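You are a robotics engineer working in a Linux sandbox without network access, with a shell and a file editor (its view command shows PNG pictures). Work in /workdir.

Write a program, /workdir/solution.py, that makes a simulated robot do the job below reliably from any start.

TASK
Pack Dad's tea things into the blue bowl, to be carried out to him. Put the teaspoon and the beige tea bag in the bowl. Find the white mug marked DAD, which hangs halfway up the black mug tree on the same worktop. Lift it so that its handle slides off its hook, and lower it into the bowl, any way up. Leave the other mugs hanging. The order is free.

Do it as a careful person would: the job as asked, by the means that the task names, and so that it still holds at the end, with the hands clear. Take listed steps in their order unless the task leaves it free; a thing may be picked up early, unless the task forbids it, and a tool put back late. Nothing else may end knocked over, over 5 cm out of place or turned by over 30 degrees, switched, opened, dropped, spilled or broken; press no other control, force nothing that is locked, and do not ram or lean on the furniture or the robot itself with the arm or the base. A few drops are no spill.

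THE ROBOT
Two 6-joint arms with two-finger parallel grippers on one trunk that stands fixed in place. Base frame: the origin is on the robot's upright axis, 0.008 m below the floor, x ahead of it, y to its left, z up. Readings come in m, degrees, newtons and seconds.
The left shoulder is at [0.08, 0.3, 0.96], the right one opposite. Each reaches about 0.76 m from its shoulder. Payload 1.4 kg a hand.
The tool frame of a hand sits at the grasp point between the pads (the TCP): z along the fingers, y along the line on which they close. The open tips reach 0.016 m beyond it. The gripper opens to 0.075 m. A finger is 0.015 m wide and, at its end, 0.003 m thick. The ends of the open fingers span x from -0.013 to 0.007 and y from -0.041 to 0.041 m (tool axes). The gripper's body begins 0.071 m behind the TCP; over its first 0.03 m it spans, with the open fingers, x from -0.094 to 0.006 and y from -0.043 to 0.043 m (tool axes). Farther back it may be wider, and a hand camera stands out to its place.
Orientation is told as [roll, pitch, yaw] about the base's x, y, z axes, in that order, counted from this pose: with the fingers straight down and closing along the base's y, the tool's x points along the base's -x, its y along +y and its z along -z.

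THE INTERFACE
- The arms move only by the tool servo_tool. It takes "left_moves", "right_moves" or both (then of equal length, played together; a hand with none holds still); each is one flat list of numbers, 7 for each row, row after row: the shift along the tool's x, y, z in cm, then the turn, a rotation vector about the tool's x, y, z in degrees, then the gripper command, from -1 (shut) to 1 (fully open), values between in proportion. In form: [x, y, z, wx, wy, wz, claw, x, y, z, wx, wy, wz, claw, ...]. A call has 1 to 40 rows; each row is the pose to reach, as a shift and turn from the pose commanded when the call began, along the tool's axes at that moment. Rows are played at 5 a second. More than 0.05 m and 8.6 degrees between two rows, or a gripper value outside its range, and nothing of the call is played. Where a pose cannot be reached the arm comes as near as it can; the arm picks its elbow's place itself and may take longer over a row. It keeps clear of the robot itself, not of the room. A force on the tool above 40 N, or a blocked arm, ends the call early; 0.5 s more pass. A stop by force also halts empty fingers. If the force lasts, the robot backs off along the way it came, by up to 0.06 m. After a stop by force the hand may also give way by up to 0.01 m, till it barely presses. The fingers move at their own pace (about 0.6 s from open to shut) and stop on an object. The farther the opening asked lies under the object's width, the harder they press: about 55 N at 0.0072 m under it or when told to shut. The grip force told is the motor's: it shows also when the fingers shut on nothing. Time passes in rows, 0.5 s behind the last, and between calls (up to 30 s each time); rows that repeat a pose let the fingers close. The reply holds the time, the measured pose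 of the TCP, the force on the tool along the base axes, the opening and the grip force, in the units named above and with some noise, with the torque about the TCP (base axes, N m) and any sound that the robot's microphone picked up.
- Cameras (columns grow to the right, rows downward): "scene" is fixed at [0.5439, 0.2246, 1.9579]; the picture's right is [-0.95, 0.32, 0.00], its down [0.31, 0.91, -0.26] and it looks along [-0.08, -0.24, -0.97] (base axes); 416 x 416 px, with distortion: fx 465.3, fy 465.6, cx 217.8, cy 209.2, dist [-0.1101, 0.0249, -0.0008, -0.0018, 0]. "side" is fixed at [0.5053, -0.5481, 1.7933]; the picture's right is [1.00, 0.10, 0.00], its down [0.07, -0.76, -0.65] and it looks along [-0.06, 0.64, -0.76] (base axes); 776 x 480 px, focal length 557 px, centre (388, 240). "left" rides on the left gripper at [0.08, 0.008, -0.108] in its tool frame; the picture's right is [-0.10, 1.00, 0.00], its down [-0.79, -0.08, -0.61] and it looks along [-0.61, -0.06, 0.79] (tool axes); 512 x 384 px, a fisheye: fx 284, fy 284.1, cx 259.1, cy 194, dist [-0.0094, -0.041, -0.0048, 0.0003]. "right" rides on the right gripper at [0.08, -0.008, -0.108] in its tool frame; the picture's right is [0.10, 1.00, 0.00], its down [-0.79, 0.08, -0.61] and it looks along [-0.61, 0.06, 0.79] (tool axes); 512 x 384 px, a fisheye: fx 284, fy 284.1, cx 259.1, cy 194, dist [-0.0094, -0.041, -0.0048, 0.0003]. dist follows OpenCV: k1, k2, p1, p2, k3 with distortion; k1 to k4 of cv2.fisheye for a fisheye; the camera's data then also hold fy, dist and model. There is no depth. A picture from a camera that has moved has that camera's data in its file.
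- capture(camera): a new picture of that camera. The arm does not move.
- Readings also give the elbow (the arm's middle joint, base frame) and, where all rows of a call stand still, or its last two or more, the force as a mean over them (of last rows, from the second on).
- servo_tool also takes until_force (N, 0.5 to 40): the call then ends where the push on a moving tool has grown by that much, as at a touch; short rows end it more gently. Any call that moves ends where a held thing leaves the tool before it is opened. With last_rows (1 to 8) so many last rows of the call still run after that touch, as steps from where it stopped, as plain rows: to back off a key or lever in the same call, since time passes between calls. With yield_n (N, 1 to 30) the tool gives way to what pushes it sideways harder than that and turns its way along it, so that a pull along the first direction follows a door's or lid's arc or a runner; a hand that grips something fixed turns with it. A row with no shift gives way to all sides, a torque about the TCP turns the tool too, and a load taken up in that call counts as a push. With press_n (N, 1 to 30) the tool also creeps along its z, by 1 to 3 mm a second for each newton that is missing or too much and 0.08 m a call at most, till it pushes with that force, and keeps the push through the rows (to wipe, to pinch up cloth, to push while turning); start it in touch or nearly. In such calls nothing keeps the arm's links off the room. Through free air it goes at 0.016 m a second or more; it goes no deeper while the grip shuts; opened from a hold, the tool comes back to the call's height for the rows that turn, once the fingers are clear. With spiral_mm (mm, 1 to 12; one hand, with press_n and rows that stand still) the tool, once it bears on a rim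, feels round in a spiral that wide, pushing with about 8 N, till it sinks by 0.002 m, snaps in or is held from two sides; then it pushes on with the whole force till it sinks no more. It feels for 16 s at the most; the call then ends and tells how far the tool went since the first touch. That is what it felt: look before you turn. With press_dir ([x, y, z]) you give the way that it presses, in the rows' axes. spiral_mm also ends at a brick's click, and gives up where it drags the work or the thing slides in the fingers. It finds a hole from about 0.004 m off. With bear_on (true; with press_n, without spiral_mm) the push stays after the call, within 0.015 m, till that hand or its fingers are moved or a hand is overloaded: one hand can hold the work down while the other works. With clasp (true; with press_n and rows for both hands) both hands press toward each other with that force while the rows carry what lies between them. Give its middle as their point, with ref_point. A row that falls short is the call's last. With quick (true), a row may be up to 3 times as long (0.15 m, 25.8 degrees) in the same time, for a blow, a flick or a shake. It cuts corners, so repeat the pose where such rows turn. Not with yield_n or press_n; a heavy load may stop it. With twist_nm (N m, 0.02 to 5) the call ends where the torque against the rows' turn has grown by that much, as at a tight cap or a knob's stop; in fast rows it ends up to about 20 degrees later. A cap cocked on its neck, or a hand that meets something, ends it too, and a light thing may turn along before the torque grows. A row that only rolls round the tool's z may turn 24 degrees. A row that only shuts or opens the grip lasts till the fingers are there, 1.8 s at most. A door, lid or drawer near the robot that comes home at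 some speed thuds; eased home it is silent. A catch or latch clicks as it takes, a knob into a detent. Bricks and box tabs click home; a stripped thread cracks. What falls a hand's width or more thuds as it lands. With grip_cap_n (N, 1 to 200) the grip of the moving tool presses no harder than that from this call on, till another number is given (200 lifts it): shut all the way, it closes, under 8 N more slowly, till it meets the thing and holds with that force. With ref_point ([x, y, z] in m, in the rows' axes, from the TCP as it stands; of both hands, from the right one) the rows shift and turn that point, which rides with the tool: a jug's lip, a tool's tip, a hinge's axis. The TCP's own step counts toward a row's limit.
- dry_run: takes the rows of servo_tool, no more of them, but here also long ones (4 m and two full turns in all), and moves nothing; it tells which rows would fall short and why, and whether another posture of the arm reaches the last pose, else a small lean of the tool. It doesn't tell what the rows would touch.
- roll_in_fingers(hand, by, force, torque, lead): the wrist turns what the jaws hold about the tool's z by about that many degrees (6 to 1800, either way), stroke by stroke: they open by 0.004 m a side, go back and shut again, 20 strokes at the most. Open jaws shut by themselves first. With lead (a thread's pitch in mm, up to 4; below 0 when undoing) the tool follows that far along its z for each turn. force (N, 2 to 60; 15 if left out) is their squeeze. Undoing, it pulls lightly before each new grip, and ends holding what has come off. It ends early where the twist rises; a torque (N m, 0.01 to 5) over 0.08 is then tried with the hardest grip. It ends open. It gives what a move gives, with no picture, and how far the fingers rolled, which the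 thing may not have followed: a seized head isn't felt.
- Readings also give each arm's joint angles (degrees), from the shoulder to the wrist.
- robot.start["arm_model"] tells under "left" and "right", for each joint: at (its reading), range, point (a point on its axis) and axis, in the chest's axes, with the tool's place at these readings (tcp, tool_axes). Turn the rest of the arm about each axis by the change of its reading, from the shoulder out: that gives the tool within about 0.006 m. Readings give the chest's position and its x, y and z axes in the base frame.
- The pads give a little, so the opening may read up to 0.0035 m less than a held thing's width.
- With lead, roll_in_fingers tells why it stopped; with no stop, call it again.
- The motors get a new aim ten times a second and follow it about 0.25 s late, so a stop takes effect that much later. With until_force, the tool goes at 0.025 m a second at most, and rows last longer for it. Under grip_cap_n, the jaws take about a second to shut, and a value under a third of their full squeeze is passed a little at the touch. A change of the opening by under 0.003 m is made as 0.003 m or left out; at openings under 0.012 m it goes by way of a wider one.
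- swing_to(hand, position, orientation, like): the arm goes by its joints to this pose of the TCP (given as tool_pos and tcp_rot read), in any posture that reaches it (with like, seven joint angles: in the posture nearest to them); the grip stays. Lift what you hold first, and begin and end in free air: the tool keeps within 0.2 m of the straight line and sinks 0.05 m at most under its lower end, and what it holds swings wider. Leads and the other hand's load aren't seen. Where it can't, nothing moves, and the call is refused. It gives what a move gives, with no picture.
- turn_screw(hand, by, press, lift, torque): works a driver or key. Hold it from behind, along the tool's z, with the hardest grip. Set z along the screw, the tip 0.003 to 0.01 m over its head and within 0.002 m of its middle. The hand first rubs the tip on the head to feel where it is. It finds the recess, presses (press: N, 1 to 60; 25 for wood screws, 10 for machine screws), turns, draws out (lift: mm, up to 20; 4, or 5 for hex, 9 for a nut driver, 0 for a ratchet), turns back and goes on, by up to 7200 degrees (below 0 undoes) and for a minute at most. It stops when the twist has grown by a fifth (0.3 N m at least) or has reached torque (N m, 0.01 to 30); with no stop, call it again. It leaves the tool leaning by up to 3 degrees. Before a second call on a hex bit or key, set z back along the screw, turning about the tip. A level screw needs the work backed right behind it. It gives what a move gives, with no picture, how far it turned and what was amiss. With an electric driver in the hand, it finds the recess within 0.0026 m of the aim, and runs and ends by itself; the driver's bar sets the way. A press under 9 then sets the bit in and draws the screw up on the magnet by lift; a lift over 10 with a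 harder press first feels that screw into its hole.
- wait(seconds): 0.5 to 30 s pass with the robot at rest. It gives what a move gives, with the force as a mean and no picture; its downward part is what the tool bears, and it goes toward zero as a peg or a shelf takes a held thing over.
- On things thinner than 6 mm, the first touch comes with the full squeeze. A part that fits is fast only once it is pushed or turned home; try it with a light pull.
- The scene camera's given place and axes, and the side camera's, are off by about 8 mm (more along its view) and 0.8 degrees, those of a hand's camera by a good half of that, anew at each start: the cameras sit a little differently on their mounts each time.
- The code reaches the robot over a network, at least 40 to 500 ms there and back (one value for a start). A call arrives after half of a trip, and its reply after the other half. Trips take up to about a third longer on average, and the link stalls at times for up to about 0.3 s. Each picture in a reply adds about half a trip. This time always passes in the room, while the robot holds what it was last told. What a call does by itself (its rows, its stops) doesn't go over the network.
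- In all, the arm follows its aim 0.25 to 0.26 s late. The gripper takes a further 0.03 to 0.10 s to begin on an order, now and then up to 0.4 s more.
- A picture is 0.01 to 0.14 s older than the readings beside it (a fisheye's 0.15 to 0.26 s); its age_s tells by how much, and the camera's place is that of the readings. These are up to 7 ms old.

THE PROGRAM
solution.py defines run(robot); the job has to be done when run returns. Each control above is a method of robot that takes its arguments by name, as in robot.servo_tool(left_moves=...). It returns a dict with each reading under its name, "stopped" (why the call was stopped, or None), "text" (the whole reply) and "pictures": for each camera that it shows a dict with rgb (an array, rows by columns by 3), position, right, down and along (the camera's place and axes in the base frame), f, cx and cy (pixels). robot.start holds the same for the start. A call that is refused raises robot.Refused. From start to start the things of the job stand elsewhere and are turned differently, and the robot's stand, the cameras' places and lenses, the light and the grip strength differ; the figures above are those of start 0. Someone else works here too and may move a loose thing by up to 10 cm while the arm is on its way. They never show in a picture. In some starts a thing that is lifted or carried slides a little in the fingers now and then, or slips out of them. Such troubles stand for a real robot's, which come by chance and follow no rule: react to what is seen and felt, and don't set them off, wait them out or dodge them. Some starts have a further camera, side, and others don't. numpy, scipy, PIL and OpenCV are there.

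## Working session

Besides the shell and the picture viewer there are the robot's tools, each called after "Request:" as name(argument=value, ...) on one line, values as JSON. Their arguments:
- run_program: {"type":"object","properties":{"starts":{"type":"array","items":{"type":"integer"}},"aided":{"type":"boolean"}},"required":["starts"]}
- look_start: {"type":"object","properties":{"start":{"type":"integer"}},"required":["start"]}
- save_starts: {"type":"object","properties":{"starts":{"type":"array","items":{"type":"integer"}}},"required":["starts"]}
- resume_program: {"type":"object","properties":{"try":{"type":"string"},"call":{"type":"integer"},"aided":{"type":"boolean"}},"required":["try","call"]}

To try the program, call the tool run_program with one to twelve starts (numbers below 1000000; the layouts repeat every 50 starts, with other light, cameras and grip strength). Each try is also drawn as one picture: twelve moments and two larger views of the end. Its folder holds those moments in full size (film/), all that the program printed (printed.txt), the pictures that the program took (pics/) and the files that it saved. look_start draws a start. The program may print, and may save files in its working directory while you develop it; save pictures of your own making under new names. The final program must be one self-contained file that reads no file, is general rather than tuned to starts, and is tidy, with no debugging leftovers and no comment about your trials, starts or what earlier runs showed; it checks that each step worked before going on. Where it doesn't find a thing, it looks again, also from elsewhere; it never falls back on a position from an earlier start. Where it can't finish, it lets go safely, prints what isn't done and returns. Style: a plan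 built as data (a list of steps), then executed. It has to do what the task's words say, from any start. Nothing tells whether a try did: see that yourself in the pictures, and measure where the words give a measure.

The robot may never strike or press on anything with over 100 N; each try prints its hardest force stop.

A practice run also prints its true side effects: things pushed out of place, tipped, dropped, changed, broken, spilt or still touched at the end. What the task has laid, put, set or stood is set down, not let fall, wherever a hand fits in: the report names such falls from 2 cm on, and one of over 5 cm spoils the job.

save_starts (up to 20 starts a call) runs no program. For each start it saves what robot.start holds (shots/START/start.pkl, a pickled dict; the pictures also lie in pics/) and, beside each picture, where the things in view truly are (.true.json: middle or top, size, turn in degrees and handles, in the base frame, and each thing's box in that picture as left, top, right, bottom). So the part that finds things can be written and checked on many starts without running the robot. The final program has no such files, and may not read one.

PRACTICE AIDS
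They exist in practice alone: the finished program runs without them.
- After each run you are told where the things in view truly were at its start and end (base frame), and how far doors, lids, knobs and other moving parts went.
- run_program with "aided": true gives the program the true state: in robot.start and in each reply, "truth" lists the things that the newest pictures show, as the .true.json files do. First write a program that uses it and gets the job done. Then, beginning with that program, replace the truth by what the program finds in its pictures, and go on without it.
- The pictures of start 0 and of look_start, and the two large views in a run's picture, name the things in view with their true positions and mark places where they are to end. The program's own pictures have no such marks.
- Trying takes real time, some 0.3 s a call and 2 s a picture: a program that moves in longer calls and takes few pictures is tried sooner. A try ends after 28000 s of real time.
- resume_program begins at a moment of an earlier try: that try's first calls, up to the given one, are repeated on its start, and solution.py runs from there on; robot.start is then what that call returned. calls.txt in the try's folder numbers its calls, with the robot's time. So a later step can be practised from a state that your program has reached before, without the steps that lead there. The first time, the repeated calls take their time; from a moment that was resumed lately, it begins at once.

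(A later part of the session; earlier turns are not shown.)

```bash
cd /workdir && sed -n 1,135p runs/033_start322/detail.txt | cut -c1-170; cat dev/ov.py
```

```text
> find_worktop None
> find_fingers None
     c2 l n19 at [0.264 0.244 0.197] miss [ 1  1 -2] 0.3 b [0. 0. 0.] F [ 0  1 -2] w 0.075 g 0
  pic0 c3 left bowl+0.77/1.0 tree+0.83/0.9 room+1.00/1.0 bag+1.00/1.0 spoon+0.89/1.0 |  bowl[-3,-8,5]  bag[0,-8,4] poon[-4,-7,4] dad [0. 0.]
     c4 r n20 at [ 0.264 -0.246  0.197] miss [ 2  2 -2] 0.6 b [0. 0. 0.] F [ 0  1 -2] w 0.075 g 0
  pic1 c5 right bowl+0.80/0.8 tree+0.52/0.3 room+1.00/1.0 bag+0.92/1.0 spoon+0.93/1.0 |  bowl[-1,-6,5]  bag[0,-6,5] poon[-3,-5,5] dad [0. 0.]
> survey None
     c6 l n18 at [0.605 0.137 0.141] miss [ 0  0 -1] 0.3 b [0. 0. 0.] F [-3  2 -1] w 0.075 g 0
  pic2 c7 left bowl+0.88/0.9 tree+0.75/0.7 room+1.00/0.3 spoon+0.96/1.0 |  bowl[-6,-3,1]  bag[-6,-3,1] poon[-8,-3,1] dad [0. 0.]
     c8 l n19 at [0.264 0.246 0.2  ] miss [ 2 -1 -1] 0.1 b [0. 0. 0.] F [ 0 -1  2] w 0.075 g 0
     c9 r n21 at [0.504 0.083 0.153] miss [1 0 2] 0.2 b [0. 0. 0.] F [-4 -6 -3] w 0.075 g 0
  pic3 c10 right bowl+0.87/1.0 tree+0.59/0.8 room+1.00/0.4 bag+1.00/1.0 spoon+0.79/0.3 |  bowl[-5,-1,1]  bag[-6,-1,2] poon[-6,-1,1] dad [0.35 0.  ]
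     c11 r n21 at [ 0.262 -0.244  0.197] miss [ 4 -1  1] 0.4 b [0. 0. 0.] F [0 1 2] w 0.075 g 0
  pic4 c12 scene bowl+0.86/1.0 tree+0.89/0.5 room+0.99/1.0 bag+1.00/1.0 spoon+1.00/1.0 |  bowl[-5,-1,1]  bag[-6,-2,2] poon[-6,-1,1] dad [0.35 0.  ]
> locate tea bag
  pic5 c13 scene bowl+0.86/1.0 tree+0.89/0.5 room+0.99/1.0 bag+1.00/1.0 spoon+1.00/1.0 |  bowl[-5,-1,1]  bag[-6,-2,2] poon[-6,-1,1] dad [0.35 0.  ]
> reach tea bag
     c14 l n16 at [0.509 0.219 0.103] miss [-2  1  1] 0.3 b [0. 0. 0.] F [ 4 -2  2] w 0.075 g 0
  pic6 c15 left bowl+0.90/0.5 room+1.00/0.9 bag+1.00/1.0 spoon+0.91/0.9 |  bowl[-6,0,2]  bag[-7,-1,3] poon[-7,0,2] dad [0.35 0.  ]
     c16 l n4 at [0.546 0.215 0.065] miss [0 0 0] 0.2 b [0. 0. 0.] F [-9  0 -4] w 0.075 g 0
  pic7 c17 left bowl+0.88/0.5 room+0.97/0.8 bag+1.00/1.0 spoon+0.89/0.9 |  bowl[-6,0,3]  bag[-7,0,3] poon[-7,0,3] dad [0.35 0.  ]
     c18 l n9 at [0.554 0.211 0.024] miss [1 0 5] 0.6 b [0. 0. 0.] F [-6  2 -2] w 0.075 g 0
     c19 l n2 at [0.555 0.211 0.034] miss [ 0  0 -4] 0.2 b [-0.3 -0.2  0.1] F [ 8 -1  0] w 0.075 g 0
     c20 l n2 at [0.556 0.211 0.03 ] miss [-1 -1 -1] 0.2 b [-0.1  0.1 -0.2] F [ 0  0 -1] w 0.075 g 0
  pic8 c21 left room+0.97/0.8 bag+0.99/1.0 spoon+0.81/0.6 |  bowl[-6,0,3]  bag[-7,0,3] poon[-7,0,3] dad [0.35 0.  ]
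     c22 l n2 at [0.556 0.212 0.029] miss [-1 -1 -1] 0.2 b [-0.1  0.1 -0.2] F [6 0 1] w 0.075 g 0
     c23 l n2 at [0.554 0.212 0.022] miss [ 1 -1  2] 0.4 b [-0.1  0.1 -0.2] F [ 6 -1  1] w 0.075 g 0
     c24 l n2 at [0.555 0.212 0.02 ] miss [ 0 -1  2] 0.3 b [-0.1  0.1 -0.2] F [7 1 2] w 0.075 g 0
     c25 l n2 at [0.555 0.212 0.017] miss [ 1 -1  2] 0.3 b [-0.1  0.1 -0.2] F [7 0 2] w 0.075 g 0
     c26 l n2 at [0.554 0.212 0.016] miss [ 1 -1 -1] 0.3 b [-0.1  0.1 -0.2] F [7 0 3] w 0.075 g 0
     c27 l n2 at [0.554 0.212 0.016] miss [ 1 -1 -3] 0.2 b [-0.1  0.1 -0.2] F [6 1 3] w 0.075 g 0
     c28 l n2 at [0.555 0.212 0.016] miss [ 0 -1 -6] 0.3 b [-0.1  0.1 -0.2] F [7 0 6] w 0.075 g 0
> take tea bag
     c30 l n1 at [0.555 0.211 0.016] miss [0 0 0] 0.0 b [-0.1  0.1 -0.2] F [3 0 1] w 0.0442 g 5
     c31 l n8 at [0.546 0.215 0.064] miss [0 0 1] 0.2 b [-0.1  0.1 -0.2] F [-8  1 -4] w 0.0442 g 5
> carry tea bag
  pic9 c32 scene bowl+0.84/1.0 tree+0.90/0.5 room+0.98/0.8 spoon+1.00/1.0 |  bowl[-6,0,2]  bag[-8,2,2] poon[-7,0,3] dad [0.35 0.  ]
     c33 l n9 at [0.577 0.23  0.098] miss [1 0 3] 0.5 b [-0. -0.  0.] F [5 0 1] w 0.0442 g 5
  pic10 c34 left bowl+0.76/0.9 tree+0.58/0.4 room+1.00/0.3 spoon+0.91/0.8 |  bowl[-6,0,3]  bag[-9,0,2] poon[-7,1,3] dad [0.35 0.  ]
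> set_down tea bag
     c35 l n14 at [0.616 0.086 0.058] miss [ 0 -1  3] 0.5 b [-0. -0.  0.] F [ 8 -2  2] w 0.0442 g 6
     c36 l n2 at [0.616 0.086 0.058] miss [1 0 3] 0.3 b [-0. -0.  0.] F [ 8 -2  2] w 0.0442 g 5
  pic11 c37 left bowl+0.71/0.8 tree+0.60/0.4 spoon+0.87/1.0 |  bowl[-6,0,3]  bag[-9,0,1] poon[-7,0,3] dad [0.35 0.  ]
     c38 l n7 at [0.616 0.084 0.039] miss [ 1  1 -2] 0.2 b [-0.1 -0.3  0.1] F [ 4 -2  2] w 0.0442 g 5
     c39 l n1 at [0.618 0.084 0.038] miss [0 0 0] 0.0 b [-0.  -0.1 -0.2] F [ 7 -3  2] w 0.0622 g 0
     c40 l n10 at [0.593 0.092 0.101] miss [-1 -1  2] 0.1 b [-0.  -0.1 -0.2] F [ 0  0 -3] w 0.0622 g 0
> confirm tea bag
     c41 l n19 at [0.265 0.245 0.199] miss [ 1 -1 -2] 0.8 b [-0.1 -0.1  0. ] F [ 1 -2  2] w 0.0622 g 0
  pic12 c42 scene bowl+0.86/1.0 tree+0.90/0.5 room+0.99/1.0 spoon+1.00/1.0 |  bowl[-6,0,3]  bag[-16,1,19] poon[-7,0,3] dad [0.35 0.  ]
  pic13 c43 scene bowl+0.88/1.0 tree+0.88/0.5 room+0.99/1.0 spoon+1.00/1.0 |  bowl[-6,0,3]  bag[-16,1,19] poon[-7,0,3] dad [0.35 0.  ]
> locate teaspoon
  pic14 c44 scene bowl+0.88/1.0 tree+0.90/0.5 room+0.99/1.0 spoon+1.00/1.0 |  bowl[-6,0,3]  bag[-15,1,19] poon[-7,0,3] dad [0.35 0.  ]
> reach teaspoon
     c45 l n23 at [ 0.557 -0.029  0.096] miss [ 0 -2  1] 0.2 b [-0. -0.  0.] F [-7  4 -3] w 0.0473 g 0
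  pic15 c46 left bowl+0.84/0.5 tree.0.60/0.2 spoon+0.74/1.0 |  bowl[-6,0,2]  bag[-15,1,19] poon[-7,0,2] dad [0.35 0.  ]
     c47 l n5 at [ 0.602 -0.044  0.061] miss [ 0  0 -1] 0.5 b [-0. -0.  0.] F [-8  4 -2] w 0.0473 g 0
  pic16 c48 left bowl+0.80/0.5 spoon+0.89/1.0 |  bowl[-5,0,2]  bag[-15,0,19] poon[-6,-1,2] dad [0.35 0.  ]
     c49 l n8 at [ 0.62  -0.051  0.031] miss [-2 -3  0] 0.1 b [-0. -0.  0.] F [-5  3 -1] w 0.0473 g 0
     c50 l n2 at [ 0.618 -0.056  0.031] miss [1 2 0] 0.2 b [ 0.  -0.1  0. ] F [-4  2  0] w 0.0473 g 0
  pic17 c51 left bowl+0.81/0.4 spoonX0.00/0.7 |  bowl[-5,-1,2]  bag[-14,0,19] poon[-1,-1,3] dad [0.35 0.  ]
Trying to put the teaspoon in the bowl: the teaspoon lies otherwise than the grip was planned for
     c57 l n1 at [ 0.618 -0.058  0.028] miss [0 0 0] 0.0 b [-0.  -0.   0.1] F [-3  1  0] w 0.0473 g 0
     c58 l n9 at [ 0.584 -0.041  0.067] miss [2 2 7] 0.9 b [-0.  -0.   0.1] F [ 8 -5  2] w 0.0473 g 0
> locate teaspoon
     c59 l n23 at [0.265 0.247 0.199] miss [ 1 -2 -2] 0.9 b [-0.2 -0.1  0. ] F [ 1 -1  2] w 0.0473 g 0
  pic18 c60 scene bowl+0.86/1.0 tree+0.89/0.5 room+0.99/1.0 spoon+1.00/1.0 |  bowl[-4,-2,3]  bag[-14,-1,20] poon[-4,-2,4] dad [0.35 0.  ]
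> reach teaspoon
     c61 l n21 at [ 0.554 -0.017  0.1  ] miss [-1  0 -1] 0.3 b [-0.1 -0.1  0. ] F [-8  4 -4] w 0.0263 g 0
  pic19 c62 left bowl+0.75/0.5 spoon+1.00/1.0 |  bowl[-4,-1,3]  bag[-14,-1,20] poon[-5,-2,4] dad [0.35 0.  ]
     c63 l n4 at [ 0.584 -0.047  0.054] miss [-1  1  3] 0.1 b [-0. -0.  0.] F [-11   6  -4] w 0.0263 g 0
  pic20 c64 left bowl+0.79/0.4 room.1.00/0.2 spoon+0.89/1.0 |  bowl[-5,-1,3]  bag[-14,0,20] poon[-5,-1,4] dad [0.35 0.  ]
     c65 l n7 at [ 0.593 -0.061  0.028] miss [ 0 -1  0] 0.3 b [-0. -0.  0.] F [-7  4 -1] w 0.0263 g 0
  pic21 c66 left bowl+0.89/0.4 room.1.00/0.2 spoon+0.80/1.0 |  bowl[-4,-2,3]  bag[-14,-1,20] poon[-5,-2,4] dad [0.35 0.  ]
     c67 l n2 at [ 0.593 -0.064  0.026] miss [ 1  2 -2] 0.4 b [ 0.  -0.1 -0.2] F [ 3 -2  0] w 0.0263 g 0
     c68 l n2 at [ 0.592 -0.064  0.018] miss [1 2 3] 0.4 b [ 0.  -0.1 -0.2] F [ 6 -3  1] w 0.0263 g 0
     c69 l n2 at [ 0.592 -0.065  0.015] miss [2 3 3] 0.4 b [ 0.  -0.1 -0.2] F [ 2 -1  0] w 0.0263 g 0
     c70 l n2 at [ 0.592 -0.065  0.015] miss [2 3 0] 0.3 b [ 0.  -0.1 -0.2] F [ 8 -3  2] w 0.0263 g 0
     c71 l n2 at [ 0.592 -0.065  0.015] miss [ 2  3 -2] 0.3 b [ 0.  -0.1 -0.2] F [ 7 -3  4] w 0.0263 g 0
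     c72 l n2 at [ 0.592 -0.065  0.014] miss [ 2  3 -5] 0.4 b [ 0.  -0.1 -0.2] F [ 8 -4  3] w 0.0263 g 0
     c73 l n2 at [ 0.592 -0.065  0.014] miss [ 2  3 -8] 0.6 b [ 0.  -0.1 -0.2] F [ 6 -4  4] w 0.0263 g 0
     c74 l n2 at [ 0.592 -0.065  0.014] miss [  2   3 -11] 0.8 b [ 0.  -0.1 -0.2] F [ 6 -3  4] w 0.0263 g 0
     c75 l n2 at [ 0.591 -0.065  0.014] miss [  2   3 -13] 1.0 b [ 0.  -0.1 -0.2] F [ 7 -4  5] w 0.0263 g 0
> take teaspoon
     c77 l n1 at [ 0.593 -0.065  0.013] miss [0 0 0] 0.0 b [ 0.  -0.1 -0.2] F [-6  4  0] w 0.0073 g 43
     c78 l n8 at [ 0.583 -0.047  0.064] miss [ 1  0 -6] 0.6 b [ 0.  -0.1 -0.2] F [ 8 -5  2] w 0.0073 g 43
     c79 l n2 at [ 0.581 -0.045  0.047] miss [ 2 -1 11] 1.2 b [ 0.4  0.1 -0.3] F [-1 -1  0] w 0.0073 g 42
     c80 l n2 at [ 0.58  -0.044  0.033] miss [ 1 -1 13] 1.6 b [0. 0. 0.] F [ 6 -4  3] w 0.0073 g 42
Trying to put the teaspoon in the bowl: the hand does not get to its place
     c81 l n1 at [ 0.58  -0.044  0.033] miss [0 0 0] 0.0 b [0. 0. 0.] F [ 4 -3  2] w 0.0073 g 43
     c82 l n6 at [ 0.592 -0.062  0.024] miss [2 0 4] 0.5 b [0. 0. 0.] F [0 0 0] w 0.0073 g 42
     c83 l n2 at [ 0.592 -0.063  0.018] miss [2 1 4] 0.3 b [-0.1 -0.2 -0.1] F [10 -6  1] w 0.0073 g 42
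     c84 l n2 at [ 0.592 -0.064  0.017] miss [2 2 2] 0.3 b [-0.1 -0.2 -0.1] F [12 -7  1] w 0.0073 g 42
     c85 l n2 at [ 0.592 -0.065  0.016] miss [1 3 0] 0.4 b [-0.1 -0.2 -0.1] F [ 8 -5  1] w 0.0073 g 43
     c86 l n2 at [ 0.593 -0.066  0.015] miss [ 1  3 -2] 0.7 b [-0.1 -0.2 -0.1] F [ 8 -5  2] w 0.0073 g 42
     c87 l n2 at [ 0.594 -0.066  0.014] miss [ 0  3 -5] 1.0 b [-0.1 -0.2 -0.1] F [ 8 -5  2] w 0.0073 g 43
     c88 l n1 at [ 0.595 -0.065  0.014] miss [0 0 0] 0.0 b [-0.1 -0.2 -0.1] F [ 4 -3  1] w 0.0252 g 0
     c89 l n10 at [ 0.579 -0.04   0.074] miss [-1  0  4] 0.3 b [-0.1 -0.2 -0.1] F [ 0 -1 -2] w 0.0252 g 0
     c90 l n1 at [ 0.579 -0.04   0.074] miss [0 0 0] 0.0 b [-0.3 -0.3  0.2] F [ 0  0 -3] w 0.0252 g 0
     c91 l n9 at [ 0.558 -0.009  0.122] miss [ 1  0 -1] 0.1 b [-0.3 -0.3  0.2] F [ 6 -3  2] w 0.0252 g 0
> locate teaspoon
     c92 l n20 at [0.263 0.247 0.198] miss [ 2 -2 -2] 0.7 b [-0.1 -0.2  0.1] F [ 0 -2  2] w 0.0252 g 0
  pic22 c93 scene bowl+0.88/1.0 tree+0.88/0.5 room+0.99/1.0 spoon+1.00/1.0 |  bowl[-4,-2,3]  bag[-14,-1,20] poon[-6,-2,1] dad [0.35 0.  ]
> reach teaspoon
     c94 l n18 at [0.51  0.021 0.096] miss [ 1 -1  1] 0.4 b [-0.1 -0.1  0. ] F [-5  5 -3] w 0.0462 g 0
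  pic23 c95 left bowl+0.78/0.8 tree.0.68/0.5 room+1.00/0.3 spoon+0.99/1.0 |  bowl[-5,-2,3]  bag[-14,-1,20] poon[-6,-2,4] dad [0.35 0.  ]
     c96 l n4 at [ 0.542 -0.007  0.061] miss [0 0 1] 0.3 b [-0. -0.  0.] F [-6  4 -2] w 0.0462 g 0
  pic24 c97 left bowl+0.97/0.4 tree.0.58/0.4 room.1.00/0.2 spoon+0.87/0.9 |  bowl[-5,-2,4]  bag[-14,-1,20] poon[-6,-1,5] dad [0.35 0.  ]
     c98 l n8 at [ 0.557 -0.014  0.033] miss [-1  0 -4] 0.4 b [-0. -0.  0.] F [-3  3  1] w 0.0462 g 0
     c99 l n2 at [ 0.556 -0.013  0.023] miss [1 0 7] 0.6 b [ 0.1  0.1 -0. ] F [ 1 -1  2] w 0.0462 g 0
     c100 l n3 at [ 0.555 -0.012  0.028] miss [ 2 -1  2] 0.4 b [-0.2 -0.1  0.1] F [ 5 -3  0] w 0.0462 g 0
  pic25 c101 left bowl.1.00/0.2 room+1.00/0.3 spoon+0.95/0.6 |  bowl[-5,-1,4]  bag[-14,-1,20] poon[-6,-1,5] dad [0.35 0.  ]
     c102 l n2 at [ 0.555 -0.013  0.024] miss [1 0 1] 0.2 b [-0.2 -0.3 -0. ] F [-2  1  0] w 0.0462 g 0
     c103 l n2 at [ 0.556 -0.013  0.022] miss [ 0  0 -1] 0.3 b [-0.2 -0.3 -0. ] F [ 5 -4  2] w 0.0462 g 0
     c104 l n2 at [ 0.556 -0.013  0.019] miss [ 0  0 -1] 0.3 b [-0.2 -0.3 -0. ] F [ 6 -4  1] w 0.0462 g 0
     c105 l n2 at [ 0.556 -0.013  0.016] miss [ 0  0 -1] 0.3 b [-0.2 -0.3 -0. ] F [ 6 -4  2] w 0.0462 g 0
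     c106 l n2 at [ 0.556 -0.013  0.016] miss [ 0  0 -3] 0.3 b [-0.2 -0.3 -0. ] F [ 8 -6  3] w 0.0462 g 0
     c107 l n2 at [ 0.556 -0.013  0.015] miss [ 0  0 -6] 0.5 b [-0.2 -0.3 -0. ] F [ 6 -6  4] w 0.0462 g 0
     c108 l n2 at [ 0.556 -0.013  0.015] miss [ 0  0 -9] 0.7 b [-0.2 -0.3 -0. ] F [ 6 -4  5] w 0.0462 g 0
     c109 l n2 at [ 0.556 -0.013  0.015] miss [  0   0 -12] 1.2 b [-0.2 -0.3 -0. ] F [ 5 -4  4] w 0.0462 g 0
> take teaspoon
     c111 l n1 at [ 0.557 -0.014  0.015] miss [0 0 0] 0.0 b [-0.2 -0.3 -0. ] F [ 1 -1  1] w 0.021 g 30
     c112 l n8 at [ 0.54  -0.006  0.059] miss [1 0 3] 0.2 b [-0.2 -0.3 -0. ] F [ 0  0 -2] w 0.021 g 31
  pic26 c113 left bowl+0.81/0.7 tree.0.57/0.4 room+1.00/0.2 spoon+0.83/0.7 |  bowl[-5,-1,4]  bag[-14,-1,21] poon[-8,0,5] dad [0.35 0.  ]
> carry teaspoon
  pic27 c114 scene bowl+0.86/1.0 tree+0.89/0.5 room+0.96/0.8 spoon+1.00/0.5 |  bowl[-5,-1,4]  bag[-14,0,21] poon[-7,-1,5] dad [0.35 0.  ]
     c115 l n23 at [0.537 0.185 0.132] miss [ 1 -1  0] 0.2 b [-0.1 -0.4  0.2] F [ 4 -1  1] w 0.021 g 31
  pic28 c116 left bowl+0.71/1.0 tree+0.81/0.6 room+1.00/0.3 spoon+0.63/0.5 |  bowl[-5,-1,4]  bag[-14,0,20] poon[-8,7,7] dad [0.35 0.  ]
     c117 l n10 at [0.523 0.179 0.126] miss [ 1 -1  3] 0.5 b [-0.  -0.2  0.1] F [-3  2  0] w 0.021 g 30
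  pic29 c118 left bowl+0.78/1.0 tree+0.74/0.7 room+1.00/0.3 spoon.1.00/0.3 |  bowl[-5,-1,3]  bag[-14,0,19] poon[-12,4,8] dad [0.35 0.  ]
> set_down teaspoon
     c119 l n14 at [0.608 0.094 0.075] miss [1 0 2] 0.4 b [-0.  -0.2  0.1] F [0 0 1] w 0.021 g 31
     c120 l n2 at [0.608 0.094 0.072] miss [ 1 -1  5] 0.6 b [-0.  -0.2  0.1] F [-6  3 -2] w 0.021 g 31
     c121 l n2 at [0.608 0.094 0.075] miss [1 0 2] 0.4 b [-0.2 -0.4  0. ] F [-1  2 -5] w 0.021 g 31
  pic30 c122 left bowl+0.94/0.9 tree.0.37/0.3 room+1.00/0.3 spoon.1.00/0.3 |  bowl[-5,-1,3]  bag[-15,0,20] poon[-12,5,9] dad [0.35 0.  ]
     c123 l n8 at [0.609 0.093 0.055] miss [ 0  0 -2] 0.2 b [-0.2 -0.5 -0.1] F [1 0 2] w 0.021 g 30
import sys,cv2,numpy as np
# ov.py RUN pic numbers -> dev/z.jpg
ims=[];run=None
for a in sys.argv[1:]:
    if 'start' in a: run=a; continue
    n=int(a); s=cv2.imread(f'/workdir/runs/{run}/ov{n//12}.jpg'); r,c=divmod(n%12,4); ims.append(s[r*384:r*384+384,c*512:c*512+512])
k=min(len(ims),3 if len(ims)!=4 else 2)
while len(ims)%k: ims.append(ims[0]*0)
cv2.imwrite('/workdir/dev/z.jpg',np.vstack([np.hstack(ims[i:i+k]) for i in range(0,len(ims),k)]))
```

```bash
cd /workdir && cat src/b_shapes.py src/f_planning.py
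```

```text
# ------------------------------------------------------------------------------------ shapes
# An outline is an array (n, 3, 3): for each sample its point, its tangent and the mix of red,
# green and blue that is greater on the inner side of the edge than on the outer. A smaller mix
# asks for a stronger edge.

LIGHTER, DARKER = np.full(3, 1 / 3), np.full(3, -1 / 3)
REDDER, BLUER, BEIGER, GREYER = np.array([(1.0, 0, 0), (-1.5, 0, 1.4), (0.7, 0.7, -0.7), (-0.8, 0.3, 1.0)])

# The bowl stands on its origin.
BOWL_OUTSIDE = lathe([(0.042, 0.003), (0.057, 0.015), (0.066, 0.03), (0.071, 0.045), (0.0755, 0.06)])
BOWL_RIM = lathe([(0.072, 0.06)])
BOWL_WALL = np.array([(0, 0.006), (0.034, 0.006), (0.046, 0.0105), (0.055, 0.0165),
                      (0.064, 0.0305), (0.069, 0.0455), (0.0735, 0.0585)])
BOWL_RADIUS, BOWL_HEIGHT = 0.072, 0.061

# The tea bag and the spoon lie on their origins; the spoon's head is at +x.
BAG_HALF = 0.027
BAG = np.vstack([block((-a, a), (-b, b), (0.001, 0.0065))
                 for a, b in ((BAG_HALF, BAG_HALF - 0.002), (BAG_HALF - 0.002, BAG_HALF))])
SPOON_HEAD = lathe([(1, 0)], 24) * (0.0209, 0.013, 0) + (0.0442, 0, 0.0065)
SPOON_HANDLE = np.vstack([block([x], (-half, half), (0, 0.0025)) for x, half in ((-0.065, 0.0057), (0.03, 0.0033))])
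SPOON_SPINE = np.array([(-0.062, 0, 0), (0.044, 0, 0), (0.063, 0, 0.004)])

# A mug's origin is the middle of its mouth; its bottom is at +z and its handle at +x.
MUG_RADIUS, MUG_HEIGHT, HANDLE_RADIUS = 0.0405, 0.092, 0.005
MUG_BODY = lathe([(MUG_RADIUS, 0), (0.038, 0.088), (0.0368, 0.0908), (0.034, MUG_HEIGHT)])
MUG_MOUTH = lathe([(0.037, 0)])
MUG_HANDLE = np.array([(0.039, 0, 0.017), (0.058, 0, 0.016), (0.0675, 0, 0.021), (0.0715, 0, 0.028),
                       (0.0715, 0, 0.053), (0.0685, 0, 0.0615), (0.06, 0, 0.0685), (0.039, 0, 0.073)])
MUG_MIDDLE = np.array([0, 0, MUG_HEIGHT / 2])

# The mug tree: where a mug hangs on each of its hooks.
HOOKS = [about(Z, bearing) @ shift((0.06, 0, height)) for bearing, height in
         ((165, 0.145), (30, 0.145), (110, 0.03), (230, 0.03), (290, 0.23))]
HALFWAY_HOOKS = (0, 1)

# The furniture, from the worktop's front left corner: x leads inward, y to the left.
WORKTOP = (0, -1.5, -0.038), (0.65, 0, 0)
FURNITURE = [((0.02, -1.5, -0.9), (0.65, 0, -0.038)),          # cabinet
             ((0.175, -0.82, 0), (0.65, -0.295, 0.285)),       # microwave
             ((0.13, -0.76, 0.03), (0.18, -0.61, 0.26)),       # its handle and dial
             ((0.27, -1.5, 0.47), (0.65, 0.05, 0.62))]         # lower part of the wall cupboard

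# A finger's edge as the hand camera sees it, in tool axes with y counted from the pad.
FINGER_EDGE = np.array([(0.0067, 0.0202, -0.045), (0.0067, 0.0162, -0.035), (0.0067, 0.0095, -0.02),
                        (0.0067, 0.0045, 0), (0.0067, 0.002, 0.016), (0.002, 0, 0.016),
                        (-0.0068, 0, 0.012), (-0.0174, 0, 0), (-0.033, 0, -0.024)])
FULL_OPENING = 0.075


def trace(path, eye, colour):
    """An outline along a path, sampled evenly as seen from the eye."""
    steps = length(np.diff(path, axis=0)) / length((path[1:] + path[:-1]) / 2 - eye)
    run = np.r_[0, np.cumsum(steps)]
    at = np.arange(0.5, np.clip(run[-1] / 0.012, 16, 110) // 1)
    at *= run[-1] / len(at)
    i = np.searchsorted(run, at) - 1
    edge = path[i + 1] - path[i]
    points = path[i] + edge * ((at - run[i]) / steps[i])[:, None]
    return np.stack([points, unit(edge), np.broadcast_to(colour, points.shape)], 1)


def rim_of(corners, eye):
    """The closed path that bounds a convex body as seen from the eye."""
    rays = corners - eye
    ahead = unit(unit(rays).mean(0))
    right = unit(np.cross(ahead, (0.3, 0.5, 0.81)))
    flat = np.c_[rays @ right, rays @ np.cross(ahead, right)] / np.maximum(rays @ ahead, 1e-3)[:, None]
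    order = cv2.convexHull(1000 * flat.astype(np.float32), returnPoints=False)[:, 0]
    return corners[np.r_[order, order[0]]]


def silhouette(corners, eye, colour=LIGHTER):
    return trace(rim_of(corners, eye), eye, colour)


def moved(pose, outline):
    return np.stack([place(pose, outline[:, 0]), outline[:, 1] @ pose[:3, :3].T, outline[:, 2]], 1)


def unhidden(outline, eye, distance):
    """The part of an outline that the thing itself does not hide."""
    probes = outline[:, :1] + unit(eye - outline[:, :1]) * np.r_[0.004:0.22:0.008][:, None]
    return outline[distance(probes).min(1) > -0.0015]


def bowl_outline(eye):
    """The blue outside and, from high enough, the edge of the white inside."""
    outside = silhouette(BOWL_OUTSIDE, eye, BLUER)
    if unit(eye - BOWL_HEIGHT * Z)[2] < 0.15:
        return outside[outside[:, 0, 2] > 0.02]
    return np.vstack([silhouette(BOWL_RIM, eye, REDDER), outside[::2]])


def bag_outline(eye):
    return silhouette(BAG, eye, BEIGER)


def spoon_outline(eye):
    head, handle = silhouette(SPOON_HEAD, eye, GREYER), silhouette(SPOON_HANDLE, eye, GREYER)
    return np.vstack([head[head[:, 0, 0] > 0.026], handle[handle[:, 0, 0] < 0.02]])


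def mug_outline(eye):
    """The body, up to the near lip where the dark inside shows, and the handle where it stands out."""
    body, lip = silhouette(MUG_BODY, eye), trace(rim_of(MUG_MOUTH, eye)[::-1], eye, LIGHTER)
    parts = [body] if eye[2] > -0.01 else [body[body[:, 0, 2] > 0.001], lip[lip[:, 0] @ eye > 0]]
    for sign in (1, -1):
        side = trace(MUG_HANDLE[::sign], eye, LIGHTER)
        side[:, 0] += HANDLE_RADIUS * unit(np.cross(side[:, 1], side[:, 0] - eye))
        parts.append(unhidden(side, 2 * side[:, :1] - eye, mug_distance))
    return unhidden(np.vstack(parts), eye, mug_distance)


def tree_outline(eye, hooks):
    mugs = np.vstack([moved(hook, mug_outline(place(inv(hook), eye)[0])) for hook in hooks])
    return unhidden(mugs, eye, lambda points: tree_distance(points, hooks))


def room_outline(eye):
    """The worktop's front and left edges; from beyond an edge its lower side bounds the wood."""
    front = np.linspace((0, -0.7, 0), (0, -0.01, 0), 24) + Z * WORKTOP[0][2] * (eye[0] < 0)
    left = np.linspace((0.01, 0, 0), (0.35, 0, 0), 12) + Z * WORKTOP[0][2] * (eye[1] > 0)
    return np.vstack([trace(front, eye, DARKER / 3), trace(left, eye, DARKER / 3)])


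def fingers_outline(eye):
    edge = FINGER_EDGE + Y * FULL_OPENING / 2
    return np.vstack([trace(edge[::-1], eye, DARKER), trace(edge * (1, -1, 1), eye, DARKER)])


def bowl_distance(points):
    return to_path(radial(points), BOWL_WALL) - 0.003


def bag_distance(points):
    return to_box(points, BAG.min(0), BAG.max(0))


def spoon_distance(points):
    return to_path(points, SPOON_SPINE) - 0.003


def mug_distance(points):
    body = to_cylinder(points, MUG_RADIUS, 0, MUG_HEIGHT) + 0.0025 * np.clip(points[..., 2] / MUG_HEIGHT, 0, 1)
    near = body < 0.08
    body[near] = np.minimum(body[near], to_path(points[near], MUG_HANDLE) - HANDLE_RADIUS)
    return body


def tree_distance(points, hooks):
    nearest = to_cylinder(points, 0.14, 0, 0.42)
    near = nearest < 0.06
    close = points[near]
    parts = [to_cylinder(close, 0.075, 0, 0.008), to_cylinder(close, 0.006, 0, 0.42),
             to_cylinder(close, 0.025, 0.37, 0.42)]
    nearest[near] = np.min(parts + [mug_distance(place(inv(hook), close)) for hook in hooks], 0)
    return nearest


def room_distance(points):
    return np.min([to_box(points, *box) for box in FURNITURE], 0)


def worktop_distance(points):
    return to_box(points, *WORKTOP)


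# ---------------------------------------------------------------------------------- planning

# The jaws' opening before and width after shutting; the thing's pose in the tool's axes; and the
# tool's poses: where it shuts, where it comes from, and by which way it leaves.
Grip = namedtuple("Grip", "opening width hold at hover way_out")

# Ways to pinch a flat thing: spots along it and across the jaws, turns, and the skew and lean that cost 1.
Pinch = namedtuple("Pinch", "opening width cost spots offsets turns skew lean")
PINCHES = {"tea bag": [Pinch(FULL_OPENING, 0.046, 0, [0], (-0.012, 0, 0.012), (0, 90, 180, 270), 6, 2),
                       Pinch(0.064, 0.046, 2, [0], (-0.022, -0.012, 0, 0.02), (0, 90, 180, 270), 3, 2)],
           "teaspoon": [Pinch(0.046, 0.025, 0, [0.044], [0], (0, 180), 18, 4),
                        Pinch(0.026, 0.007, 0.7, (-0.058, -0.04, -0.02, 0), [0], (0, 180), 7, 2)]}

SKIN = {
    "tea bag": BAG,
    "teaspoon": np.vstack([SPOON_HEAD[::3], [(0.044, 0, 0), (0.055, 0, 0.002)],
                           np.linspace((-0.064, 0, 0), (0.024, 0, 0), 23)]),
    "mug": np.vstack([lathe([(MUG_RADIUS, 0)], 24), lathe([(0.0393, 0.046), (0.038, 0.09)], 12),
                      MUG_HANDLE + X * HANDLE_RADIUS])}
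MIDDLE = {"tea bag": 0.003 * Z, "teaspoon": 0.003 * Z, "mug": MUG_MIDDLE}
SLACK = 0.018       # by how much the jaws open to let go
FINGERTIP = np.array([0.001, 0, 0.014])
HOOK_LIFT, SPOON_ROOM = 0.108, 0.011
OVER_RIM = {"tea bag": 0.065, "teaspoon": 0.078, "mug": 0.065}      # how far over its place a thing comes in
BOWL_INSIDE = np.array([(0, 0.009), (0.032, 0.009), (0.045, 0.013), (0.053, 0.018), (0.062, 0.031),
                        (0.067, 0.046), (0.071, BOWL_HEIGHT)])


def short_of(wanted, value, scale):
    return (np.maximum(wanted - value, 0) / scale) ** 2


def reach_cost(side, tools):
    room = joint_room(joints_for(side, tools))
    return np.where(room > 0, short_of(12, room, 10), np.inf)


def clearance(world, side, q, carried, skip=()):
    centres, radii = arm_balls(side, q, carried)
    return (world.distance(centres, (side, *skip)) - radii).min(-1)


def crowding(world, side, tools, opening, skip, load=np.zeros((0, 3))):
    """The cost of tool poses for how near they come to anything; fingers and load may touch what is in skip."""
    fingers = world.distance(place(tools, np.vstack([finger_balls(opening)[:, :3], load])), (side, *skip)).min(-1)
    rest = clearance(world, side, joints_for(side, tools), HAND_BALLS, world.borne_by(side))
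    cost = short_of(0.012, fingers, 0.007) + short_of(0.02, rest, 0.01)
    return np.where((fingers > 0.001) & (rest > 0.003), cost, np.inf)


def blindness(world, side, tools, targets, skip=()):
    """The cost of tool poses for how near anything comes to the camera's line of sight."""
    line = np.linspace(targets, origin(tools @ world.mount[side]), 30)[4:]
    return short_of(0.012, world.distance(line, (side, "worktop", *skip)).min(0), 0.006)


def from_edge(world, points):
    """How far points lie inside the worktop's edges."""
    spot = place(inv(world.pose("room")), points)
    return np.minimum(spot[..., 0], -spot[..., 1])


def cheapest(costs, further_cost, count=1, batch=60, limit=3000):
    """The indices and totals of the cheapest entries, once further_cost(indices) is added."""
    order = np.argsort(costs)[:min(limit, np.isfinite(costs).sum())]
    totals = np.full(len(costs), np.inf)
    for first in range(0, len(order), batch):
        if (totals < costs[order[first]]).sum() >= count:
            break
        chosen = order[first:first + batch]
        totals[chosen] = costs[chosen] + further_cost(chosen)
    best = np.argsort(totals)[:min(count, np.isfinite(totals).sum())]
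    return best, totals[best]


def way_from_under(world, name):
    """The shortest shift along the worktop that draws a flat thing clear of whatever overhangs it."""
    ways = lathe([(distance, 0) for distance in np.arange(0, 0.13, 0.01)], 24)
    points = place(shift(ways) @ along(Z, (0.015, 0.03, 0.045))[:, None] @ world.pose(name), SKIN[name])
    room = world.distance(points, (name, "worktop", *SIDES)).min((0, 2))
    return ways[np.argmin(length(ways) / 0.01 + short_of(0.005, room, 0.002))]


def pinches(world, name, pinch):
    """Grips from above on a flat thing, the fingertips on the worktop, and their costs."""
    spot, offset, turn, skew, lean, tilt = combinations(pinch.spots, pinch.offsets, pinch.turns, np.linspace(-2.5, 2.5, 7),
                                                        np.linspace(-3, 3, 7), np.arange(-50, 76, 5.0))
    site = along(X, spot) @ about(Z, turn) @ along(X, offset)
    stance = about(X, lean * pinch.lean) @ about(Y, -tilt) @ FINGERS_DOWN @ shift(-FINGERTIP)
    fingers = finger_balls(pinch.opening)[:, :3]
    stance = along(Z, -place(stance, fingers)[..., 2].min(-1)) @ stance
    tools = levelled(world.pose(name)) @ site @ about(Z, skew * pinch.skew) @ stance
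    costs = pinch.cost + short_of(0, spot, 0.035) + (offset / 0.015) ** 2 + 0.5 * skew**2 + lean**2 + (tilt / 45) ** 2
    tips = place(tools, FINGERTIP + np.outer((-0.5, 0.5), pinch.opening * Y))
    costs += 3 * (from_edge(world, tips).min(1) < 0.003)
    costs += short_of(tilt, 50, 7)      # the camera would see the thing edge-on
    hover = shift(0.025 * (Z - tools[:, :3, 2])) @ tools
    draw = way_from_under(world, name)
    way_out = shift(draw) @ np.stack([along(Z, 0.004) @ tools, hover] if draw.any() else [hover], 1)
    return Grip(pinch.opening, pinch.width, inv(site @ stance), tools, hover, way_out), costs


def handle_grips(world):
    """Grips on the handle of the hanging mug, with the way up and off the hook, and their costs."""
    dip, skew = combinations(np.arange(-10, 41, 5.0), (-10, 0, 10))
    pose = world.pose("mug")
    stance = shift((0.0715, 0, 0.042)) @ about(Z, 180 + skew) @ about(Y, dip - 90) @ FINGERS_DOWN @ shift((0.008, 0, 0.008))
    tools = pose @ stance
    outward = unit(pose[:3, 0] * (1, 1, 0))
    way = [0.008 * outward + 0.025 * Z, 0.012 * outward + HOOK_LIFT * Z, 0.09 * outward + HOOK_LIFT * Z]
    return (Grip(0.04, 0.012, inv(stance), tools, tools @ along(Z, -0.06), shift(way) @ tools[:, None]),
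            (skew / 6) ** 2 + (dip / 50) ** 2)


def placings(name):
    """Poses for a thing in the bowl, before they are brought down onto it."""
    turns = np.arange(0, 360, 15)
    if name == "tea bag":
        turn, pitch, roll, x, y = combinations(turns, *[np.arange(-30, 31, 10)] * 2, *[(-0.01, 0, 0.01)] * 2)
    elif name == "teaspoon":
        turn, pitch, roll, x, y = combinations(turns, (19, 26, 33), np.arange(-45, 46, 15),
                                               (-0.03, -0.022, -0.014), (-0.027, -0.015, 0.015, 0.027))
    else:
        turn, pitch, roll, x, y = combinations(turns, np.arange(-60, 8, 7.5), (-20, -10, 0, 10, 20),
                                               np.arange(-0.024, 0.007, 0.006), np.arange(-0.018, 0.019, 0.006))
    return about(Z, turn) @ shift(np.c_[x, y, 0 * x]) @ about(Y, pitch) @ about(X, roll) @ shift(-MIDDLE[name])


def depth_in_bowl(points, spoon=None):
    """How far each point, in the bowl's axes, lies under its inner surface or under a spoon in it."""
    depth = np.interp(length(points[..., :2]), *BOWL_INSIDE.T) - points[..., 2]
    if spoon is not None:
        x, y, z = np.moveaxis(place(inv(levelled(spoon)), points), -1, 0)
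        over = (np.abs(x) < 0.065 * length(spoon[:2, 0])) & (np.abs(y) < SPOON_ROOM)
        depth = np.maximum(depth, np.where(over, 0.003 + x * spoon[2, 0] / length(spoon[:2, 0]) - z, -1))
    return depth


def settled(spoon):
    """The pose in which a spoon rests at that spot of the bowl."""
    poses = levelled(spoon) @ about(Y, np.arange(-10, 41, 2))
    poses = along(Z, depth_in_bowl(place(poses, SKIN["teaspoon"])).max(-1)) @ poses
    return poses[poses[:, 2, 3].argmin()]


def choose_placing(world, side, name, hold, width):
    """The tool pose that leaves a thing, held at the pose hold, lowest in the bowl, and its cost."""
    bowl = shift(origin(world.pose("bowl")))
    spoon = settled(inv(bowl) @ world.pose("teaspoon")) if world.bearer.get("teaspoon") == "bowl" else None
    poses = placings(name)
    poses = poses[np.isfinite(reach_cost(side, bowl @ along(Z, 0.05) @ poses @ inv(hold)))]
    fingers = place(inv(hold), finger_balls(width + SLACK)[:, :3])
    rest = depth_in_bowl(place(poses, SKIN[name]), spoon).max(-1)
    raised = np.maximum(rest, depth_in_bowl(place(poses, fingers), spoon).max(-1) + 0.002)
    poses = along(Z, raised) @ poses
    off_centre, height = radial(place(poses, MIDDLE[name][None])[:, 0]).T
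    tools = bowl @ poses @ inv(hold)
    above = along(Z, OVER_RIM[name]) @ tools
    costs = (height + raised - rest) / 0.007 + short_of(off_centre, 0.038, 0.006)
    costs += reach_cost(side, tools) + reach_cost(side, above)
    if name == "teaspoon":      # it is least in the mug's way along the bowl's side, its head low
        aside = np.abs(origin(inv(levelled(poses)))[:, 1])
        costs += place(poses, SPOON_SPINE)[:, 1, 2] / 0.005 + short_of(0.027, aside, 0.006)

    def further(i):
        skip = ("bowl", name, *world.borne_by("bowl"))
        return sum(crowding(world, side, t[i], width + SLACK, skip, place(hold, SKIN[name])) for t in (tools, above))

    best, totals = cheapest(costs, further, limit=900)
    return (tools[best[0]], totals[0]) if len(best) else (None, np.inf)


def choose_approach(world, side, name, above):
    """A tool pose level with the one above the bowl, the held thing beside the bowl and the bowl in view."""
    bowl, tool = origin(world.pose("bowl")), world.tool(side)
    load = place(inv(tool) @ world.pose(name), SKIN[name])
    ways = lathe([(0, 0), (0.12, 0), (0.15, 0), (0.18, 0)], 24)
    tools = shift(ways) @ above
    points = place(tools, load)
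    ahead = unit(origin(inv(tools @ world.mount[side]) @ shift(bowl)))[:, 2]
    costs = (reach_cost(side, tools) + apart(tools, tool)[0] / 0.05 + short_of(0.85, ahead, 0.15)
             + short_of(0.11, length((points - bowl)[..., :2]).min(1), 0.018)
             + short_of(0.04, from_edge(world, points), 0.009).mean(1))
    for part in (0.35, 0.7, 1):
        costs += crowding(world, side, shift(part * ways) @ above, world.width[side], [name], load)
    return tools[costs.argmin()]


def choose_grip(world, name, failed):
    """The hand and grip that are the safest to take and to set down in the bowl; failed holds count against."""
    kinds = [handle_grips(world)] if name == "mug" else [pinches(world, name, pinch) for pinch in PINCHES[name]]
    best, lowest = None, np.inf
    for (grips, costs), side in product(kinds, SIDES):
        def further(i):
            tools = np.array([grips.at[i], grips.hover[i], grips.way_out[i, 0]])
            load = place(np.array([grips.at[i], grips.way_out[i, -1]]) @ grips.hold[i], SKIN[name])
            at, coming, going = crowding(world, side, tools, grips.opening, (name, "worktop"))
            return (at + np.maximum(coming, going)
                    + short_of(0.004, world.distance(load, (name, "worktop", side)).min(2), 0.004).sum(0)
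                    + blindness(world, side, grips.at[i], origin(grips.at[i]), [name]))

        costs = costs + reach_cost(side, grips.at) + reach_cost(side, grips.hover) + reach_cost(side, grips.way_out).max(1)
        for hold in failed:
            distance, angle = apart(inv(grips.hold), inv(hold))
            costs += (distance < 0.02) * (0.4 + short_of(20, angle, 25))
        tried = []
        for i, cost in zip(*cheapest(costs, further, count=120)):
            if len(tried) < 8 and all(apart(tool, grips.at[i])[1] > 12 for tool in tried):
                tried.append(grips.at[i])
                cost += choose_placing(world, side, name, grips.hold[i], grips.width)[1] / 2
                if cost < lowest:
                    best, lowest = (side, Grip(*grips[:2], *(poses[i] for poses in grips[2:]))), cost
    if best is None:
        raise Setback(f"found no safe grip on the {name}")
    return best


def choose_retreat(world, side, distance):
    """A tool pose up and back from the present one."""
    tool = world.tool(side)
    upward, part = combinations(np.linspace(0, 1, 5), (1, 0.7, 0.4))
    ways = distance * part[:, None] * unit(np.outer(upward, Z) - np.outer(1 - upward, tool[:3, 2]))
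    tools = shift(np.multiply.outer((0.25, 0.5, 1), ways)) @ tool
    room = clearance(world, side, joints_for(side, tools), np.vstack([HAND_BALLS, finger_balls(world.width[side])]), SKIN)
    costs = short_of(0.012, room, 0.006).sum(0) + reach_cost(side, tools[-1]) + 4 * (upward - 0.5) ** 2 - 4 * part
    return tools[-1, costs.argmin()] if np.isfinite(costs.min()) else tool


def choose_viewpoint(world, side, target, facing, avoid, margin):
    """A tool pose from which the hand's camera sees the target, if it can from the way it is facing."""
    bearing = np.degrees(np.arctan2(*(target - SHOULDER * (1, SIDES[side], 1))[1::-1]))
    swing, tilt, roll, away = combinations(np.arange(-60, 61, 15), np.arange(20, 101, 10), (-45, 0, 45),
                                           (0.2, 0.25, 0.3, 0.37, 0.45, 0.55))
    spot = origin(world.mount[side]) + np.outer(away, unit(np.array([-0.33, 0, 0.94])))
    tools = shift(target) @ about(Z, bearing + swing) @ about(Y, -tilt) @ FINGERS_DOWN @ about(Z, roll) @ shift(-spot)
    eyes = origin(tools @ world.mount[side])
    costs = (reach_cost(side, tools) + (away / 0.25) ** 2 + (roll / 60) ** 2 + (swing / 70) ** 2
             + 5 * (1 - unit(eyes - target) @ facing))
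    for eye in avoid:
        costs += short_of(0.15, length(eyes - eye), 0.05)

    def further(i):
        carried = np.vstack([HAND_BALLS, finger_balls(FULL_OPENING)])
        room = clearance(world, side, joints_for(side, tools[i]), carried)
        return np.where(room > margin, blindness(world, side, tools[i], target), np.inf)

    best, totals = cheapest(costs, further)
    return (tools[best[0]], totals[0]) if len(best) else (None, np.inf)


def choose_route(world, side, goal, carried):
    """Joint angles along a smooth, clear way to the goal; a load is kept over the worktop."""
    start, end = world.joints(side), joints_for(side, goal)
    if joint_room(end) < -4:
        raise Setback("the pose is out of reach")
    load = world.borne_by(side)
    ends = clearance(world, side, np.array([start, end]), carried, load)

    def route(bends, count):
        s = np.linspace(0, 1, count)[:, None]
        return start + s * (end - start) + np.sin(np.pi * s * (1, 2, 3)) @ bends

    def judge(q):
        tcp = origin(links(side, q)[-1])
        gone = np.c_[np.zeros(len(q)), np.cumsum(length(np.diff(tcp, axis=1)) + length(np.diff(q, axis=1)) / 1500, 1)]
        wanted = np.minimum(0.035, np.minimum(ends[0] + 0.3 * gone, ends[1] + 0.3 * (gone[:, -1:] - gone)))
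        room = clearance(world, side, q, carried, load)
        cost = short_of(wanted, room, 0.006) + short_of(min(0, joint_room(start)), joint_room(q), 2)
        rise = [tcp[:, [k], 2] + 1.2 * length((tcp - tcp[:, [k]])[..., :2]) for k in (0, -1)]
        cost += short_of(np.minimum(np.minimum(*rise), world.height() + 0.11), tcp[..., 2], 0.025)
        if load:
            cost += short_of(0.04, from_edge(world, tcp), 0.04)
        return 4 * gone[:, -1] + cost.mean(1), room.min(1)

    rng = np.random.default_rng()
    bends = np.zeros((3, 6))
    size = np.clip(length(end - start) / 4, 4, 25)
    for scale in size * np.geomspace(1, 0.1, 14):
        trials = bends + scale * rng.normal(size=(40, 3, 6)) * [[1], [0.4], [0.2]] * np.linspace(0, 1, 40)[:, None, None]
        bends = trials[np.argmin(judge(route(trials, 20))[0])]
    q = route(bends, 100)
    if judge(q[None])[1][0] < min(0.008, ends.min() - 0.003):
        raise Setback("found no clear way for the arm")
    return q
```

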